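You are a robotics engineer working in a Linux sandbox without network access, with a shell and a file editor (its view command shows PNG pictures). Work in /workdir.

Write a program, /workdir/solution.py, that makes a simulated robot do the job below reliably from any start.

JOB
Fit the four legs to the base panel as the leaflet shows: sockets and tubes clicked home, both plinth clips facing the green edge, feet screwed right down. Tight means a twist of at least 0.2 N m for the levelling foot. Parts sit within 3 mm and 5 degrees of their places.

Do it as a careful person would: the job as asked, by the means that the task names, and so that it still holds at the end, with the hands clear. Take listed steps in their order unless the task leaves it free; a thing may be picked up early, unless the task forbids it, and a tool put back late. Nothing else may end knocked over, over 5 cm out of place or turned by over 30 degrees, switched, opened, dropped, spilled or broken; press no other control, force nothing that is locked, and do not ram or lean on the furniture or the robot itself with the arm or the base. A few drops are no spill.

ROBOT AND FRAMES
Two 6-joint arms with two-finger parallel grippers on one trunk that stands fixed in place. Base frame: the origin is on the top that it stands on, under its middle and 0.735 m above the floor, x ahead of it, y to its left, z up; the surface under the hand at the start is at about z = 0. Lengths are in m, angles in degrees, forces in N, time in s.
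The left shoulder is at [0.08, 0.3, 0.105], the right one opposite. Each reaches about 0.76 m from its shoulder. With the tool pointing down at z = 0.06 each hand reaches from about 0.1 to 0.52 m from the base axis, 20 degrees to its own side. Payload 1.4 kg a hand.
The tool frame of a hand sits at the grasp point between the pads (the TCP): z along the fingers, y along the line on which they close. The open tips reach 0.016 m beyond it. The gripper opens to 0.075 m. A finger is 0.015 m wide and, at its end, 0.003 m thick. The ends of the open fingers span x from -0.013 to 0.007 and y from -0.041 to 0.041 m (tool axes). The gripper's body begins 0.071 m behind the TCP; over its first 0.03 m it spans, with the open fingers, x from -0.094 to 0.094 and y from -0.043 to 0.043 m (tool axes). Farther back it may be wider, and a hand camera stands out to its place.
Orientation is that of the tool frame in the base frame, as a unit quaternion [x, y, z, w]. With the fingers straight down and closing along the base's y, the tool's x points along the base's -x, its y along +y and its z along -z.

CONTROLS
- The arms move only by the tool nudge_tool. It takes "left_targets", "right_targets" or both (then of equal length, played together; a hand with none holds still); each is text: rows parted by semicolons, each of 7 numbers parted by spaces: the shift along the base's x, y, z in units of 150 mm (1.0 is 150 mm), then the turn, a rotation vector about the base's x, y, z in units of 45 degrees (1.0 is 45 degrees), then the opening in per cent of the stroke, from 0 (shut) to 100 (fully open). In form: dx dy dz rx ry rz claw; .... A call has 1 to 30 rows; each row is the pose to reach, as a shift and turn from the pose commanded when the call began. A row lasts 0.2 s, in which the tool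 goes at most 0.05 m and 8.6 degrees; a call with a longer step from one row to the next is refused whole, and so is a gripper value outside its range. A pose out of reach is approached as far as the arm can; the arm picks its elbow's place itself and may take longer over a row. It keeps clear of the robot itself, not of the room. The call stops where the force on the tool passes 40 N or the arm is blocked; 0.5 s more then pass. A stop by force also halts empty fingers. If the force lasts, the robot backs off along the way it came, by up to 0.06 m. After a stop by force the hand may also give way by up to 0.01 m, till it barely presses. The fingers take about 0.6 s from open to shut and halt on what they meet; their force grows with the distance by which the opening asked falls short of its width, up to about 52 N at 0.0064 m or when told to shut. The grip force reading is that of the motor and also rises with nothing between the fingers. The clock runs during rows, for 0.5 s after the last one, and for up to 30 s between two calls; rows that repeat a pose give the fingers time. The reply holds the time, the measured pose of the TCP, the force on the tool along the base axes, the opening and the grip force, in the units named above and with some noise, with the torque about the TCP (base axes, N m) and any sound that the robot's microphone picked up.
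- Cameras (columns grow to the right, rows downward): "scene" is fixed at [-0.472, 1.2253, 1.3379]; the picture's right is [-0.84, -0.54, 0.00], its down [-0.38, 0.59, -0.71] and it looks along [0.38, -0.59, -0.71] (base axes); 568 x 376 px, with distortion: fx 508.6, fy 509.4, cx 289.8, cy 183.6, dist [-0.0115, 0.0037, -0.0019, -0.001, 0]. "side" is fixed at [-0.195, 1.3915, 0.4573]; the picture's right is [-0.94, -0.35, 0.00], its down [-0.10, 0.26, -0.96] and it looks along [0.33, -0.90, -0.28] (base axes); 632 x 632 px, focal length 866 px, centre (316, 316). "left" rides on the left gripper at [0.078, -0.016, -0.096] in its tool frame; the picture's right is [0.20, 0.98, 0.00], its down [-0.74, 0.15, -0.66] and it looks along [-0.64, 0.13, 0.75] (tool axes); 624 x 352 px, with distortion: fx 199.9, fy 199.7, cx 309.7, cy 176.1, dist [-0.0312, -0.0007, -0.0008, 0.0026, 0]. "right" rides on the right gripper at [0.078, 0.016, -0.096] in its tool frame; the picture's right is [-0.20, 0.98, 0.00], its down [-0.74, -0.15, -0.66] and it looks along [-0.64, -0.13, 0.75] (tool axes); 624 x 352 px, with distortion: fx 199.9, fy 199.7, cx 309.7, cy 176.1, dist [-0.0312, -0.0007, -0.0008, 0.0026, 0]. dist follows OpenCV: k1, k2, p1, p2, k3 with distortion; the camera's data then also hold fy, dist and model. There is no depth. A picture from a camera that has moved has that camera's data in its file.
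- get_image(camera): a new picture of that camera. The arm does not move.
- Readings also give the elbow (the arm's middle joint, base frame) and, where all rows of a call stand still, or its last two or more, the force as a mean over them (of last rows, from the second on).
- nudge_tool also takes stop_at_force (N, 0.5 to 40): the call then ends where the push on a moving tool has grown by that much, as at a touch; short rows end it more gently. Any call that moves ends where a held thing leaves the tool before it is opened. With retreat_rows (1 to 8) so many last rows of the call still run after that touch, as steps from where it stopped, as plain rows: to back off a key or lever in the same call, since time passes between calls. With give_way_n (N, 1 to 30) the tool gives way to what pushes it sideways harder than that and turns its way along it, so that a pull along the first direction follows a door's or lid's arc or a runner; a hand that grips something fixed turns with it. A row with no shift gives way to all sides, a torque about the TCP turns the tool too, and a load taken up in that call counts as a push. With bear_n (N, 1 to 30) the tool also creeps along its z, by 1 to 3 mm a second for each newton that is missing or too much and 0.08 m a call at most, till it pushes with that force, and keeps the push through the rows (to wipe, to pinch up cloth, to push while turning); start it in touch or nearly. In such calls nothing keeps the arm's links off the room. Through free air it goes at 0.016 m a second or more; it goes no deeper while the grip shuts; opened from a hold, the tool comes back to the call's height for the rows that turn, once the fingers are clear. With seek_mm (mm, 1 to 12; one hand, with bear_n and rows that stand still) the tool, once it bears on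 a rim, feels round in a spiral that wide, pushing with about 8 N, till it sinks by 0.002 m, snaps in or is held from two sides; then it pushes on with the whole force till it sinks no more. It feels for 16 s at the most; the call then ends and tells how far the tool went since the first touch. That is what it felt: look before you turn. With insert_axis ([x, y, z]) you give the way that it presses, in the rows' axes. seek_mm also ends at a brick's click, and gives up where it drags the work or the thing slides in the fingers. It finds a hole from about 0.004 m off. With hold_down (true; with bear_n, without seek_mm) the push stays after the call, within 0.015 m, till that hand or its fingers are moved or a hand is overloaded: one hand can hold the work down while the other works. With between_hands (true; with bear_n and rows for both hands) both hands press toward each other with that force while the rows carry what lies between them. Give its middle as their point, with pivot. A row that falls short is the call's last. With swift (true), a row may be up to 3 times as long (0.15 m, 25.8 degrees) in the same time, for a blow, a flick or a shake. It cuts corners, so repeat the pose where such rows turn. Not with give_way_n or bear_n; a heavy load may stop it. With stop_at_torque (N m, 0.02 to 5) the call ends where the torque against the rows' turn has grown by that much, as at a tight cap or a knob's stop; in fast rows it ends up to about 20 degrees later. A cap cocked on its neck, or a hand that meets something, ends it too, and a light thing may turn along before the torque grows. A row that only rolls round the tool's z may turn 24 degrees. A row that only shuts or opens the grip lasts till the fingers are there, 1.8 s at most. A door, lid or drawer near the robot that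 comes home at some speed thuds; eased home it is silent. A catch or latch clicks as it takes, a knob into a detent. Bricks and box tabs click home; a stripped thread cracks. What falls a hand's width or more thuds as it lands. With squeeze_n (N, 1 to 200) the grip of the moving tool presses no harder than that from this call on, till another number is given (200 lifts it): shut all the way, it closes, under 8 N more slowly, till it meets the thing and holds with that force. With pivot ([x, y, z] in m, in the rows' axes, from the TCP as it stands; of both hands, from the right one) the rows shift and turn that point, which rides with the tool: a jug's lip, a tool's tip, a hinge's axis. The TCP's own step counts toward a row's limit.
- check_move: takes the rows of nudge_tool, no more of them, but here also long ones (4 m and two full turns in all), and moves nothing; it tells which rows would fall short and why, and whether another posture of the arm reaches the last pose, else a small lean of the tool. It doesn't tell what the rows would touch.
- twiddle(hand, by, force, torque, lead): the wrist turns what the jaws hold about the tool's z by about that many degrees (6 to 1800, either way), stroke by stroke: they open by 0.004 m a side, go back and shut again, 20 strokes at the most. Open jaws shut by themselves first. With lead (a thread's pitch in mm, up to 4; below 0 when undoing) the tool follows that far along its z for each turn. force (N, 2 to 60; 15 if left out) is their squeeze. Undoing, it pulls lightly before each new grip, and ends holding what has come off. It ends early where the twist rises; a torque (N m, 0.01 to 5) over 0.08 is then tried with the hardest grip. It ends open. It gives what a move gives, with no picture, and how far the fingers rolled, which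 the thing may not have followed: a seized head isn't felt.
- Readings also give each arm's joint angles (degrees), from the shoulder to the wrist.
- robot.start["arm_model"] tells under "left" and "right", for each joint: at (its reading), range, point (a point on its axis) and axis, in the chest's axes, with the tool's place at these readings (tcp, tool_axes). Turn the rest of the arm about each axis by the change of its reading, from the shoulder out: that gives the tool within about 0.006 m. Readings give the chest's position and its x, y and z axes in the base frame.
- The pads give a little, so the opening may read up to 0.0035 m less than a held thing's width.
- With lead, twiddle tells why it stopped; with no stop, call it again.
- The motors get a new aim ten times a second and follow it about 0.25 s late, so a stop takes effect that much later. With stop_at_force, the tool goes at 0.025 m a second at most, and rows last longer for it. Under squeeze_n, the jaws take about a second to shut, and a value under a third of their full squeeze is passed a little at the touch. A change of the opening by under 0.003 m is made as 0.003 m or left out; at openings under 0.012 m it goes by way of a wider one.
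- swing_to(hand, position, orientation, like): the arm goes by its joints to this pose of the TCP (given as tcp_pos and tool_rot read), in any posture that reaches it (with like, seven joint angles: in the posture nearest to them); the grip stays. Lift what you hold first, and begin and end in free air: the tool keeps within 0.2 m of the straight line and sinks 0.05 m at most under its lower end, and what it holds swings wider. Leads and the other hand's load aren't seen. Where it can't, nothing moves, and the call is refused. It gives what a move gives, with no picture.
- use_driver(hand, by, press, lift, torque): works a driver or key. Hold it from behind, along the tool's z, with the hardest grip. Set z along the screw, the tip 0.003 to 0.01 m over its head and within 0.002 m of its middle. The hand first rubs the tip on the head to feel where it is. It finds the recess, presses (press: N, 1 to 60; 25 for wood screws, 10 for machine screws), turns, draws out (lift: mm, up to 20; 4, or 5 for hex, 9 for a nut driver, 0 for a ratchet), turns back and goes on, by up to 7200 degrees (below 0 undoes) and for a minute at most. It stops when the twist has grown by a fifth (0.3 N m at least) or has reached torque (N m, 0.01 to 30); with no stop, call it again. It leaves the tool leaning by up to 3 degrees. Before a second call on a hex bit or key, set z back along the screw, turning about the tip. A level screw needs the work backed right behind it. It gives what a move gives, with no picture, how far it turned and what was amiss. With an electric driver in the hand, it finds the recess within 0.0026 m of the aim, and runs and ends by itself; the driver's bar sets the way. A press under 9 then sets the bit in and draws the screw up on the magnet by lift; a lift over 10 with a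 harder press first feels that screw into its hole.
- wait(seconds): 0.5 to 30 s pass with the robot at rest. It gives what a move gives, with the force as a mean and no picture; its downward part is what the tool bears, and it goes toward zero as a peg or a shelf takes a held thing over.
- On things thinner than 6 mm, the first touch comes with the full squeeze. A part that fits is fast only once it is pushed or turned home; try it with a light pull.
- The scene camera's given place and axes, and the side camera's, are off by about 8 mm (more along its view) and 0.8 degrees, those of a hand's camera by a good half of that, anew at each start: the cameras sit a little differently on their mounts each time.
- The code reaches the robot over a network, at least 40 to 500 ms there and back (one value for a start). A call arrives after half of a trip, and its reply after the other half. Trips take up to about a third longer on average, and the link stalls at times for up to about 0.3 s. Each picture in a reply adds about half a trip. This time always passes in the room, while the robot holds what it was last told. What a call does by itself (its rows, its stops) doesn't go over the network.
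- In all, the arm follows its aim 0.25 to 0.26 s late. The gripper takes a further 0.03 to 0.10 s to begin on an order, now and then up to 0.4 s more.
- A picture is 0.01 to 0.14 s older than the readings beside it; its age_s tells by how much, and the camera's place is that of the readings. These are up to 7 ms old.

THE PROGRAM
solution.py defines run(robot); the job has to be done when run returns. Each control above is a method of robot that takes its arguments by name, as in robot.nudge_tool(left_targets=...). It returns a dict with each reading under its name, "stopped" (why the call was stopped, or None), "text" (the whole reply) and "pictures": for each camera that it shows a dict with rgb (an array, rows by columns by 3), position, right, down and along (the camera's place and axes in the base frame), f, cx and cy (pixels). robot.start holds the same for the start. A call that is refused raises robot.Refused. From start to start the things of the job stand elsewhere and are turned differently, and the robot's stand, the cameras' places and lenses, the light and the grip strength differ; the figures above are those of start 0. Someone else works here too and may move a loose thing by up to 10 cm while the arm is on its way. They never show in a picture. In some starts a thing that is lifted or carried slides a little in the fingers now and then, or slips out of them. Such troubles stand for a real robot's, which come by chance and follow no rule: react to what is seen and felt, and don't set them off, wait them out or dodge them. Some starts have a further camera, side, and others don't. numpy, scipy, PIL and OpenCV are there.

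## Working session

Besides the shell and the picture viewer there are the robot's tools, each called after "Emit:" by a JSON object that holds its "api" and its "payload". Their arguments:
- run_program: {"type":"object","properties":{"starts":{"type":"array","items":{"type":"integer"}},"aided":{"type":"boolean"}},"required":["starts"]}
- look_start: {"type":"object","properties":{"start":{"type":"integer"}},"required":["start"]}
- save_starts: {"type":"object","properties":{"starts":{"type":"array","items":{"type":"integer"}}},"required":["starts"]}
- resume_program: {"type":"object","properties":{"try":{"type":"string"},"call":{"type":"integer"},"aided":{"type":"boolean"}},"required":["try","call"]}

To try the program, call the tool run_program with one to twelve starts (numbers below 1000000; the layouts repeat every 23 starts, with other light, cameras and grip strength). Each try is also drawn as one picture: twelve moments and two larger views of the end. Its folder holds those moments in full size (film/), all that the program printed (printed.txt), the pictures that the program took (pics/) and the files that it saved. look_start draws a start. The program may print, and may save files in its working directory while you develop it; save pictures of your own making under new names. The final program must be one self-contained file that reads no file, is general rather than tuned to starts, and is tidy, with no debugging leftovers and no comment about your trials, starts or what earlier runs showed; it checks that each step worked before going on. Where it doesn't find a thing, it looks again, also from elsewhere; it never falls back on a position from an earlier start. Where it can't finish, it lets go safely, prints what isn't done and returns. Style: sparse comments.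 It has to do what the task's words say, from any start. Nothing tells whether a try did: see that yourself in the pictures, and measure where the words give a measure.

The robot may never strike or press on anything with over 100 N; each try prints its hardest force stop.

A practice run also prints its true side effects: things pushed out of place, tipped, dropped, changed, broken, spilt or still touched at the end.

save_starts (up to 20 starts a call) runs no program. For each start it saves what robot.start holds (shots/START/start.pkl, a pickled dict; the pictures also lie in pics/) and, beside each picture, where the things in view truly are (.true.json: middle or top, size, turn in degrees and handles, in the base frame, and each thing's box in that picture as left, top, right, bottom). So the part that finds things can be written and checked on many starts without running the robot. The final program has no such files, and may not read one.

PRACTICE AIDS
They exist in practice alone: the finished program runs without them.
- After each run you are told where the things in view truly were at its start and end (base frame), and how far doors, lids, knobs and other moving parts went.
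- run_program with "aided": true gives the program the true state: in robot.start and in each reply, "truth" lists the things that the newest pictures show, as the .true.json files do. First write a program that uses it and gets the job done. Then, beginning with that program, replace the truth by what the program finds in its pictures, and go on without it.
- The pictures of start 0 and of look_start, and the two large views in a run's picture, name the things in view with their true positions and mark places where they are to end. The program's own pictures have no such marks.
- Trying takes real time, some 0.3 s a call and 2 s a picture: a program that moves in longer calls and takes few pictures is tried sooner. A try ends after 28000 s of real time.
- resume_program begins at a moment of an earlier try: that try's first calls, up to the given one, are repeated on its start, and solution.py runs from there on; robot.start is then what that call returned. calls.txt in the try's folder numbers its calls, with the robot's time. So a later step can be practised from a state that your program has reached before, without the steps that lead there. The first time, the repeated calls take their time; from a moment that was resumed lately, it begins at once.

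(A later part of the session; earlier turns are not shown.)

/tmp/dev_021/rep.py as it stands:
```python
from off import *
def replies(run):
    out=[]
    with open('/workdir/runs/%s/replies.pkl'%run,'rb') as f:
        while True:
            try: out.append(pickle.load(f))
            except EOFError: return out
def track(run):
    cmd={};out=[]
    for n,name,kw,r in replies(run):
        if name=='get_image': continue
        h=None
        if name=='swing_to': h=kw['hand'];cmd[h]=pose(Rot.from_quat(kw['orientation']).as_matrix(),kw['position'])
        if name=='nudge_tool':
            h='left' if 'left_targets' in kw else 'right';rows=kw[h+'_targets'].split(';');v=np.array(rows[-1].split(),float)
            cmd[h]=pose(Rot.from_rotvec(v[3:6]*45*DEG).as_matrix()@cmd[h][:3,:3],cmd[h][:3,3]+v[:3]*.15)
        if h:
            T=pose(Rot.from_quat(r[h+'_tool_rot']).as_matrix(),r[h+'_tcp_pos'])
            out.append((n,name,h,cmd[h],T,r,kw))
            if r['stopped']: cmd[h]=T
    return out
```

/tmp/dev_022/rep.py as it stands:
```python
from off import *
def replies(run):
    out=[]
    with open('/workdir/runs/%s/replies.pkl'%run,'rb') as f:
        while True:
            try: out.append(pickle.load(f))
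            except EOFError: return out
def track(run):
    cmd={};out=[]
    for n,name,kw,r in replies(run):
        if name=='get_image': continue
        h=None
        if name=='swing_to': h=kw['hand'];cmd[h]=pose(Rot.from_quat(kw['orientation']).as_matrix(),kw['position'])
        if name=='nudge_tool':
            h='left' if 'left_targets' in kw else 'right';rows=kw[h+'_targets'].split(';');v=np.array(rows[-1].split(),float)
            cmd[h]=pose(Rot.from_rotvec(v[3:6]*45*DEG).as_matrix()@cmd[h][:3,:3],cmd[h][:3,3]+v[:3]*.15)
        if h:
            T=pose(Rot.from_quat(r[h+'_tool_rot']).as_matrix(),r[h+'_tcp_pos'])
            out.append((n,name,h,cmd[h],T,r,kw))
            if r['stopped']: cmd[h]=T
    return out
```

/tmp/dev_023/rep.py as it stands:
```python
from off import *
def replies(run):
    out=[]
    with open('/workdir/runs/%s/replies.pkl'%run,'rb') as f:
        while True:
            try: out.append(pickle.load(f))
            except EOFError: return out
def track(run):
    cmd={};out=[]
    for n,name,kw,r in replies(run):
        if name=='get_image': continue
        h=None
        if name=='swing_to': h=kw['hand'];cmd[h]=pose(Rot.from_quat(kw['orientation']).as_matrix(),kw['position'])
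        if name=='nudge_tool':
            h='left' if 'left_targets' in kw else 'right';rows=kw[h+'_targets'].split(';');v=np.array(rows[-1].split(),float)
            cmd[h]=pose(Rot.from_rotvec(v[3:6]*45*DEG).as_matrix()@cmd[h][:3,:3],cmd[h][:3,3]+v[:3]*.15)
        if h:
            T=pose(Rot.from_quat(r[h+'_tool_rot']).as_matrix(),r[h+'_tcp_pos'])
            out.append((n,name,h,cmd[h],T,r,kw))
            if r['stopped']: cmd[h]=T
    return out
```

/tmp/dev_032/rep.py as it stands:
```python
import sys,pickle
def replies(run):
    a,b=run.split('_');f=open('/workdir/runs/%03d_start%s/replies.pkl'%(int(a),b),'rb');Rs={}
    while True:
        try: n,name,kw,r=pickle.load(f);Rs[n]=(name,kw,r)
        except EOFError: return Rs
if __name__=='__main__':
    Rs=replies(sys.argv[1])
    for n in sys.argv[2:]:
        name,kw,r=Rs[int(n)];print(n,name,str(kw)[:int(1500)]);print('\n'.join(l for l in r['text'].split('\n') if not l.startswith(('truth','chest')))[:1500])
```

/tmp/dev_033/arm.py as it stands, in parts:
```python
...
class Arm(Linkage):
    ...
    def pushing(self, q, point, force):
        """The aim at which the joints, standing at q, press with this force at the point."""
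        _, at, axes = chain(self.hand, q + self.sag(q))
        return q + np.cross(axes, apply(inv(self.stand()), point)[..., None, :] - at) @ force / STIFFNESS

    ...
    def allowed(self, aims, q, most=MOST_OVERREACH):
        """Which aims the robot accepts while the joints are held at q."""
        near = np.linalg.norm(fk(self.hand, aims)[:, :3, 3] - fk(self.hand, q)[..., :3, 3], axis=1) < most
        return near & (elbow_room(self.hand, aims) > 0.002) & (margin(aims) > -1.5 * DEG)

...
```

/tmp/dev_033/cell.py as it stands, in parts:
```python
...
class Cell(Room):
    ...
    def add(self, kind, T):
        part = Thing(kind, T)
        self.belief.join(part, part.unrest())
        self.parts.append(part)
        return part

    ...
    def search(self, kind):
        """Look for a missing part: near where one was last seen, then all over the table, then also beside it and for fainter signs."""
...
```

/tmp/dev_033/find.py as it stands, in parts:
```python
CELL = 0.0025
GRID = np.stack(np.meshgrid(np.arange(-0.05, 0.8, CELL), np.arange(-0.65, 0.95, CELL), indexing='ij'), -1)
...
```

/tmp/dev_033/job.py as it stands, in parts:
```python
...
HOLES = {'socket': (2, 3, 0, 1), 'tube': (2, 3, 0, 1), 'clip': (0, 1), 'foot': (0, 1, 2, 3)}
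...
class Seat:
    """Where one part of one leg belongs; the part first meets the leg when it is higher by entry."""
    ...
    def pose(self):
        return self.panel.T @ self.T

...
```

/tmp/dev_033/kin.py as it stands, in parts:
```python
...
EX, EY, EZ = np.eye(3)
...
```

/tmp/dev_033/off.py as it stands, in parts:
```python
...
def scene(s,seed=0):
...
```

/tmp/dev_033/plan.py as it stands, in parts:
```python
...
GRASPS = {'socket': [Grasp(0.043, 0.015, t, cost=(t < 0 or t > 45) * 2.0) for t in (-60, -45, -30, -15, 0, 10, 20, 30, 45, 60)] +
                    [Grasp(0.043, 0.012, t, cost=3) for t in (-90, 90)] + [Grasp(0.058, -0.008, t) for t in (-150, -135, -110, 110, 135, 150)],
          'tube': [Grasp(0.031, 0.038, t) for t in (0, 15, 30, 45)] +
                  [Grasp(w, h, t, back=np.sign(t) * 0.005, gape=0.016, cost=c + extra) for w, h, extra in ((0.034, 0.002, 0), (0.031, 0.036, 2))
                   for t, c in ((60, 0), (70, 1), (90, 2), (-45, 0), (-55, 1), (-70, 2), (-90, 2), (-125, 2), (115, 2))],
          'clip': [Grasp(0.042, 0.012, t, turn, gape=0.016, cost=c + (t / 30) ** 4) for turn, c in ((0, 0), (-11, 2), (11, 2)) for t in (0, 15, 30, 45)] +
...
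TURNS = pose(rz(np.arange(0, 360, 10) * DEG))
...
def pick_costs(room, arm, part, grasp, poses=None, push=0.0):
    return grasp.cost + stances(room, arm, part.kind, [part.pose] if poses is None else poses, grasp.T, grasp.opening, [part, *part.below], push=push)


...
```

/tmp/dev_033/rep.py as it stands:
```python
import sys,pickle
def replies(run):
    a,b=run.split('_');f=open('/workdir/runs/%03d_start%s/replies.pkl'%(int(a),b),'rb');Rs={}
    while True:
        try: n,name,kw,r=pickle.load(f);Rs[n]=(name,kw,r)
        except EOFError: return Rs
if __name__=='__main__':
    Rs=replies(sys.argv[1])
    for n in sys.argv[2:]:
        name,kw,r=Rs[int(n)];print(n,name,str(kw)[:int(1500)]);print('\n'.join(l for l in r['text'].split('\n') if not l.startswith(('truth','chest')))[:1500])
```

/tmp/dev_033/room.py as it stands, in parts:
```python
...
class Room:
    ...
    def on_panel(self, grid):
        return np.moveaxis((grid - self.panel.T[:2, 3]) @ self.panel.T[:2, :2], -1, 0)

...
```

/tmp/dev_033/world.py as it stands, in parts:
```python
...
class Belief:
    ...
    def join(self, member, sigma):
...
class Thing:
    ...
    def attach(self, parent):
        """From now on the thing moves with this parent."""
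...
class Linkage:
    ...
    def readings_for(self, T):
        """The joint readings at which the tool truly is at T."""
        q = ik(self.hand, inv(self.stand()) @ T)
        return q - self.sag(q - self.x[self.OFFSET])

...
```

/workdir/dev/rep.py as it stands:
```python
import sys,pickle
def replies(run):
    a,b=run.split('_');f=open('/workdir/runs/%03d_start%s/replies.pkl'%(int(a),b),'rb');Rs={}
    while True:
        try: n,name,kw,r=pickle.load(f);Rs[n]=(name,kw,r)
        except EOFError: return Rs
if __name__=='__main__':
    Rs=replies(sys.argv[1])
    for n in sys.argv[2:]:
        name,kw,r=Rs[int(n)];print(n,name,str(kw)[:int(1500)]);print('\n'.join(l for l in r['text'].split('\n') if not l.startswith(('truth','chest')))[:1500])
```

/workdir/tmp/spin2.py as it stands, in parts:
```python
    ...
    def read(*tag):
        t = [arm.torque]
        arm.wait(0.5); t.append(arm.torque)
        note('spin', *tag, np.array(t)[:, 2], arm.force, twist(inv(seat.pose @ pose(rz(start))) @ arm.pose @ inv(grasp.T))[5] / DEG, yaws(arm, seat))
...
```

```bash
cd /workdir/dev; export OMP_NUM_THREADS=1 OPENBLAS_NUM_THREADS=1; cat > t71.py <<'E'
from off import *
for s in (0,22,14,2):
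    job=scene(s);job.parts=[];job.litter=cv2.distanceTransform((np.abs(job.on_panel(GRID)).max(0)>.155).astype(np.uint8),cv2.DIST_L2,5)*CELL
    socks={}
    for h in range(4):
        p=job.add('socket',Seat(job.panel,'socket',h).pose);p.attach(job.panel);socks[h]=p
    for kind in ('socket','tube'):
      for h in HOLES[kind]:
        seat=Seat(job.panel,kind,h)
        if kind=='tube': part=job.add('tube',seat.pose);part.attach(job.panel);part.below=[socks[h]]
        else: part=socks[h]
        rows=[]
        for arm in job.arms:
            for g in GRASPS[kind]:
                c=pick_costs(job,arm,part,g,push=2.0)[0];c0=pick_costs(job,arm,part,g)[0]
                Q=np.nan_to_num(arm.readings_for(part.pose@TURNS@g.T))
                F=sum(arm.allowed(arm.pushing(Q,part.pose[:3,3],-f*EZ),Q) for f in range(1,61))*1
                for k in np.flatnonzero(c0<15): rows.append((c[k],F[k],arm.hand[0],g.tilt,k,c0[k]))
        a=min(rows);out='%d %s %d: now %.0f %dN %s%d'%(s,kind,h,*a[:4])
        for hand in 'lr':
            r=[x for x in rows if x[2]==hand]
            if r: b=max(r,key=lambda x:x[1]-0.2*x[5]);out+=' | best %dN %s%d turn %d cost %.0f'%(*b[1:],)
        print(out)
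E
python3 t71.py
```

```text
0 socket 2: now 0 37N l10 | best 37N l10 turn 17 cost 0 | best 21N r30 turn 19 cost 0
0 socket 3: now 0 44N l10 | best 46N l0 turn 12 cost 3
0 socket 0: now 0 39N r10 | best 60N l10 turn 13 cost 0 | best 39N r10 turn 24 cost 0
0 socket 1: now 0 52N l10 | best 60N l10 turn 18 cost 0 | best 16N r45 turn 29 cost 3
0 tube 2: now 5 32N l30 | best 32N l30 turn 21 cost 2 | best 19N r45 turn 18 cost 0
0 tube 3: now 0 42N l15 | best 44N l15 turn 13 cost 2 | best 11N r60 turn 21 cost 2
0 tube 0: now 0 56N l15 | best 60N l15 turn 7 cost 1 | best 38N r15 turn 24 cost 2
0 tube 1: now 0 58N l15 | best 60N l15 turn 17 cost 0 | best 16N r60 turn 30 cost 2
22 socket 2: now 9 29N r20 | best 27N l20 turn 17 cost 0 | best 31N r20 turn 28 cost 3
22 socket 3: now 0 41N l10 | best 41N l10 turn 17 cost 0 | best 15N r45 turn 26 cost 0
22 socket 0: now 0 52N r10 | best 50N l0 turn 15 cost 1 | best 57N r0 turn 20 cost 0
22 socket 1: now 0 60N l10 | best 60N l10 turn 15 cost 0 | best 29N r20 turn 19 cost 2
22 tube 2: now 11 27N r30 | best 25N l30 turn 18 cost 1 | best 27N r30 turn 26 cost 0
22 tube 3: now 1 40N l15 | best 40N l15 turn 16 cost 1 | best 15N r45 turn 21 cost 1
22 tube 0: now 0 49N r15 | best 46N l15 turn 17 cost 1 | best 52N r15 turn 17 cost 2
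22 tube 1: now 0 60N l15 | best 60N l15 turn 15 cost 0 | best 26N r30 turn 20 cost 2
14 socket 2: now 0 39N r10 | best 17N l45 turn 18 cost 3 | best 39N r10 turn 19 cost 0
14 socket 3: now 1 32N l20 | best 35N l10 turn 16 cost 2 | best 23N r30 turn 27 cost 0
14 socket 0: now 0 60N r10 | best 35N l10 turn 12 cost 2 | best 60N r10 turn 22 cost 0
14 socket 1: now 0 56N l10 | best 60N l0 turn 13 cost 0 | best 44N r0 turn 29 cost 3
14 tube 2: now 2 38N r15 | best 17N l60 turn 19 cost 0 | best 39N r15 turn 18 cost 3
14 tube 3: now 11 28N l30 | best 30N l30 turn 9 cost 3 | best 22N r30 turn 22 cost 0
14 tube 0: now 0 60N r15 | best 29N l30 turn 17 cost 1 | best 60N r15 turn 19 cost 0
14 tube 1: now 0 52N l15 | best 57N l15 turn 20 cost 2 | best 42N r15 turn 27 cost 1
2 socket 2: now 0 39N l10 | best 39N l10 turn 12 cost 0 | best 32N r20 turn 16 cost 1
2 socket 3: now 0 50N l10 | best 54N l0 turn 12 cost 2 | best 15N r45 turn 20 cost 0
2 socket 0: now 0 58N l10 | best 60N l0 turn 12 cost 0 | best 54N r0 turn 25 cost 1
2 socket 1: now 0 31N l10 | best 60N l0 turn 15 cost 0 | best 25N r20 turn 25 cost 3
2 tube 2: now 3 32N l30 | best 38N l15 turn 14 cost 2 | best 29N r30 turn 17 cost 3
2 tube 3: now 0 48N l15 | best 51N l15 turn 10 cost 3 | best 15N r70 turn 18 cost 4
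2 tube 0: now 0 54N l15 | best 60N l15 turn 20 cost 4 | best 50N r15 turn 31 cost 3
2 tube 1: now 0 39N l15 | best 60N l15 turn 17 cost 0 | best 22N r30 turn 25 cost 0
```

```bash
cd /workdir/runs; python3 - <<'E'
import glob,re
# every pressing sequence that reached 30 N or was cut short
for f in sorted(glob.glob('02[79]_start*/notes.txt')+glob.glob('032_start*/notes.txt')):
    L=open(f).read().split('\n');seq=[];who='';snap=''
    for l in L:
        w=l.split()
        if len(w)<3: continue
        m=re.search(r' reach (\w+) (\w+) \[(.*?)\] tilt (\S+)',l)
        if m: who='%s %s %s'%(m[1][0],m[2],m[4])
        if w[2]=='said' and 'snap' in l: snap='SNAP'
        if w[2]=='push': seq.append((float(w[3]),re.findall(r'\[(.*?)\]',l)[1].split()[2]))
        if w[2]=='left' :
            if seq and (seq[-1][0]>27 or not snap): print(f[:12],w[1],who,' '.join('%.0f:%s'%s for s in seq[-3:]),snap or 'none','left z',re.findall(r'\[(.*?)\]',l)[0].split()[2])
            seq=[];snap=''
E
```

```text
027_start100 #419 l tube 70 17:13.4 22:17.2 27:21.2 none left z 1.3
027_start100 #441 l tube 15 22:19.1 27:22.5 32:25.8 SNAP left z -0.17
027_start101 #280 r tube 60 17:15.5 22:20.2 22:20.7 none left z 2.1
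027_start101 #387 l tube -45 17:15.1 22:19.8 26:21.5 none left z -2.4
027_start101 #410 l tube 15 22:18.0 27:22.3 32:25.5 SNAP left z -0.124
027_start102 #156 l socket 10 22:23.1 27:26.1 32:28.7 SNAP left z -0.096
027_start102 #294 r tube -45 12:10.2 17:14.8 19:17.8 none left z 1.6
027_start103 #147 l socket -45 22:20.7 27:23.9 29:25.3 none left z 2.4
027_start103 #327 r tube -45 12:9.7 17:14.1 20:16.9 none left z 0.8
027_start104 #431 l tube 70 17:15.9 22:20.8 27:23.2 none left z -1.2
027_start104 #451 l tube 15 22:20.0 27:22.9 32:25.8 SNAP left z -0.144
027_start105 #279 r tube -45 17:16.0 22:20.6 22:21.1 none left z 1.6
027_start105 #302 r tube 30 22:20.4 27:23.7 30:24.5 SNAP left z -0.054
027_start106 #255 r tube -45 17:17.8 22:21.5 24:23.4 none left z 1.2
027_start106 #278 r tube 30 22:21.9 27:24.8 32:29.9 SNAP left z -0.04
027_start108 #272 r tube -55 12:10.3 17:15.0 18:16.1 none left z -1.2
027_start108 #760 l tube 15 22:21.3 27:24.3 32:28.3 SNAP left z -0.115
027_start108 #803 l tube 70 17:18.1 22:19.2 27:24.0 none left z 1.3
027_start108 #826 l tube 15 22:20.3 27:24.8 32:27.8 SNAP left z -0.088
027_start109 #238 l socket 0 22:21.2 27:24.1 32:28.5 SNAP left z 0.038
027_start109 #385 r tube 60 17:16.4 22:21.5 27:24.2 none left z 1.6
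027_start109 #407 r tube 15 22:21.0 27:24.9 32:28.1 SNAP left z -0.097
027_start109 #452 l tube -70 17:15.0 22:18.1 23:18.6 none left z 1.4
027_start109 #476 l tube 15 27:23.4 32:27.4 36:28.7 SNAP left z -0.197
027_start122 #240 l socket 10 22:22.3 27:24.1 32:26.0 SNAP left z 0.023
027_start122 #625 r tube 70 17:17.4 22:20.7 27:24.4 none left z -0.871
027_start122 #646 r tube 15 22:20.0 27:23.6 32:26.0 SNAP left z -0.164
027_start122 #691 l tube -45 22:21.9 27:25.8 32:28.5 SNAP left z 0.083
029_start111 #107 l socket 20 22:20.8 27:25.2 32:27.7 SNAP left z 0.023
029_start111 #230 l socket 10 22:23.4 27:24.5 32:26.4 SNAP left z -0.044
029_start111 #282 r tube -45 12:12.4 17:16.8 18:16.5 none left z 1.7
029_start111 #366 l tube 30 22:21.0 27:24.1 32:27.8 SNAP left z -0.116
029_start111 #405 l tube 15 22:21.1 27:24.0 32:27.9 SNAP left z -0.203
029_start111 #507 r tube 60 12:13.0 17:16.7 17:16.5 none left z 1.8
029_start111 #529 l tube 15 22:18.8 27:22.3 32:25.7 SNAP left z -0.145
029_start112 #250 r tube 70 12:11.6 17:16.5 18:16.8 none left z -0.573
029_start112 #427 l tube 60 17:17.3 22:21.4 27:25.2 none left z -0.83
029_start113 #363 r tube 60 17:16.6 22:20.7 26:24.5 none left z 0.7
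029_start113 #384 l tube 15 22:20.5 27:22.6 32:27.4 SNAP left z -0.212
029_start115 #316 r tube -45 3:4.6 12:10.7 17:16.4 none left z 1.1
029_start115 #505 l tube -45 22:20.2 27:22.9 32:25.8 SNAP left z -0.06
029_start116 #247 l socket -15 22:22.8 27:24.0 32:27.4 SNAP left z 0.034
029_start116 #302 r tube -45 12:10.6 17:15.6 19:18.0 none left z -0.2
029_start116 #326 l tube 30 22:20.5 27:23.6 32:26.5 SNAP left z -0.298
029_start116 #451 l tube -55 17:14.9 22:18.5 27:23.0 none left z 1.8
029_start116 #472 l tube 15 27:21.9 32:25.6 36:29.3 SNAP left z -0.206
029_start117 #290 r tube 70 12:11.7 17:16.4 21:19.7 none left z 1.0
029_start118 #267 r tube 70 12:11.8 17:17.1 18:18.0 none left z -0.449
029_start118 #354 l tube 70 17:16.8 22:20.5 25:22.4 none left z -0.702
029_start118 #382 l tube 15 22:20.0 27:24.2 32:26.6 SNAP left z -0.172
029_start118 #425 r tube 70 17:18.1 22:20.5 26:23.4 none left z 1.6
029_start118 #446 r tube 15 22:20.2 27:24.1 32:28.2 SNAP left z -0.118
029_start119 #273 l tube -45 17:15.2 22:20.5 24:22.3 none left z 1.0
029_start120 #266 r tube -45 12:11.3 17:16.3 19:16.6 none left z 1.4
029_start120 #368 r tube 60 17:16.8 22:20.7 26:22.8 none left z -1.0
029_start120 #392 l tube 15 27:22.7 32:26.6 36:29.7 SNAP left z -0.072
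029_start121 #412 r tube 70 3:1.7 12:11.4 none left z -0.669
029_start121 #524 l tube 70 17:15.3 22:18.6 27:22.3 none left z 1.3
029_start121 #545 l tube 15 22:20.2 27:22.5 32:27.1 SNAP left z -0.119
029_start123 #353 l socket -15 22:22.9 27:24.7 32:27.7 SNAP left z 0.011
029_start123 #461 l tube 30 27:23.8 32:26.3 36:30.1 SNAP left z -0.151
029_start123 #554 r tube 70 17:16.3 22:19.9 22:19.8 none left z 1.5
029_start123 #575 l tube 15 22:19.0 27:22.6 32:25.9 SNAP left z -0.141
029_start123 #614 l tube 60 17:15.5 22:19.9 27:23.3 none left z -0.4
029_start123 #635 l tube 15 22:18.0 27:21.7 32:23.5 SNAP left z -0.18
032_start124 #449 l tube 70 12:11.6 17:15.8 21:17.9 none left z -1.3
032_start125 #336 r tube 70 12:12.0 17:14.6 19:18.1 none left z 1.4
032_start126 #296 r tube -45 12:11.3 17:15.8 19:17.7 none left z 1.3
```

```bash
cd /workdir; grep -l "bear_n" -r dev runs/*/solution.py 2>/dev/null | head -20; cd dev; python3 rep.py 29_115 293 | cut -c1-900; python3 rep.py 29_121 405 | cut -c1-900; grep -h "blocked" ../runs/0*/notes.txt 2>/dev/null | grep said | wc -l
```

```text
dev/old/exp3.py
runs/007_start13/solution.py
runs/007_start3/solution.py
293 nudge_tool {'right_targets': '-0.01850 -0.00932 -0.03461 -0.00697 0.02210 -0.00002 0.00000; -0.03732 -0.01899 -0.06883 -0.01395 0.04419 -0.00026 0.00000; -0.03732 -0.01899 -0.06883 -0.01395 0.04419 -0.00026 0.00000; -0.03732 -0.01899 -0.06883 -0.01395 0.04419 -0.00026 0.00000'}
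time: 445.6
left_tcp_pos: [0.0401, 0.5097, 0.2011]
left_tool_rot: [0.734, -0.666, -0.1, -0.09]
left_force: [-0.1, 0.3, -0.5]
left_mean force: [0.22, 0.07, -0.42]
left_torque: [0.01, 0.03, -0.02]
left_finger_gap: 0.0631
left_grip_force: 0.0
left_joint angles: [-95.4, -15.0, 0.0, 99.2, 80.4, 90.1, 0.1]
left_elbow: [0.065, 0.2521, 0.36]
right_tcp_pos: [0.4473, 0.081, 0.0798]
right_tool_rot: [0.913, -0.156, 0.376, 0.034]
right_force: [0.3, -0.2, 2.4]
right_mean force: [-0.46, -1.47, 15.52]
right_torque: [0.02, 0.03, 0.01]
right_finger_gap: 0.033
right_grip_force: 51.3
right_joint angles: [59.8, 49.4, 0.0, 62.7, 53.4, 132.4, -106.4]
right_elbow: [0.1709, -0.1091, 0.277]
right joints allow a turn about the tool's z of: [70.0, -10.0]
stops so far: 1
stopped in row 4 (right hand): the arm was blocked; the commanded pose is now the measured one
405 nudge_tool {'right_targets': '-0.02358 -0.02038 -0.04021 -0.02142 0.02480 -0.00348 0.00000; -0.04780 -0.04121 -0.07966 -0.04291 0.04955 -0.00687 0.00000; -0.04780 -0.04121 -0.07966 -0.04291 0.04955 -0.00687 0.00000; -0.04780 -0.04121 -0.07966 -0.04291 0.04955 -0.00687 0.00000'}
time: 654.2
left_tcp_pos: [0.0418, 0.5064, 0.2006]
left_tool_rot: [0.731, -0.669, -0.103, -0.09]
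left_force: [-1.1, -0.3, -0.6]
left_mean force: [-0.01, 0.16, -0.36]
left_torque: [-0.02, 0.01, -0.01]
left_finger_gap: 0.0634
left_grip_force: 0.0
left_joint angles: [-94.8, -16.1, 0.0, 100.2, 80.2, 90.4, 0.2]
left_elbow: [0.0641, 0.2471, 0.3589]
right_tcp_pos: [0.4485, 0.0785, 0.088]
right_tool_rot: [-0.466, 0.656, 0.359, 0.472]
right_force: [-0.1, 0.1, 1.0]
right_mean force: [-0.3, 0.08, 12.86]
right_torque: [0.02, 0.04, -0.01]
right_finger_gap: 0.033
right_grip_force: 55.8
right_joint angles: [34.6, 26.7, 0.0, 109.3, -24.6, 53.9, -11.2]
right_elbow: [0.174, -0.221, 0.3411]
right joints allow a turn about the tool's z of: [130.0, -100.0]
stops so far: 1
stopped in row 4 (right hand): the arm was blocked; the commanded pose is now the measured one
23
```

```bash
cd /workdir; md5sum solution.py dev/final_033.txt; wc -l solution.py; ls dev | head -100; ls runs | tail -30; df -h /workdir | tail -1
```

```text
f1bcbf78a310cfd3b1fec56f526916ee  solution.py
f1bcbf78a310cfd3b1fec56f526916ee  dev/final_033.txt
2085 solution.py
arm.py
build.py
cell.py
debug.py
drop.py
ed.py
final_033.txt
find.py
hook_survey.py
hook_tip.py
job.py
kin.py
lib.py
lint.py
off.py
old
pad.py
pl.py
plan.py
rep.py
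replay.py
replay2.py
replay3.py
room.py
shapes.py
sheet.py
summ.py
t12.py
t13.py
t14.py
t15.py
t16.py
t17.py
t18.py
t19.py
t2.py
t20.py
t21.py
t22.py
t23.py
t24.py
t25.py
t26.py
t27.py
t28.py
t29.py
t30.py
t31.py
t32.py
t33.py
t34.py
t35.py
t36.py
t37.py
t38.py
t39.py
t4.py
t40.py
t41.py
t42.py
t43.py
t44.py
t5.py
t50.py
t51.py
t52.py
t53.py
t54.py
t55.py
t56.py
t57.py
t60.py
t61.py
t62.py
t63.py
t64.py
t65.py
t66.py
t67.py
t68.py
t69.py
t70.py
t71.py
tp.py
v.py
vis.py
world.py
029_start112
029_start113
029_start114
029_start115
029_start116
029_start117
029_start118
029_start119
029_start120
029_start121
029_start123
030_start111
031_start114
031_start121
031_start123
032_start124
032_start125
032_start126
033_start127
033_start128
033_start129
033_start130
033_start131
033_start132
033_start133
033_start134
033_start135
033_start136
033_start137
033_start138
/dev/vda        252G  7.1G   75G   9% /
```

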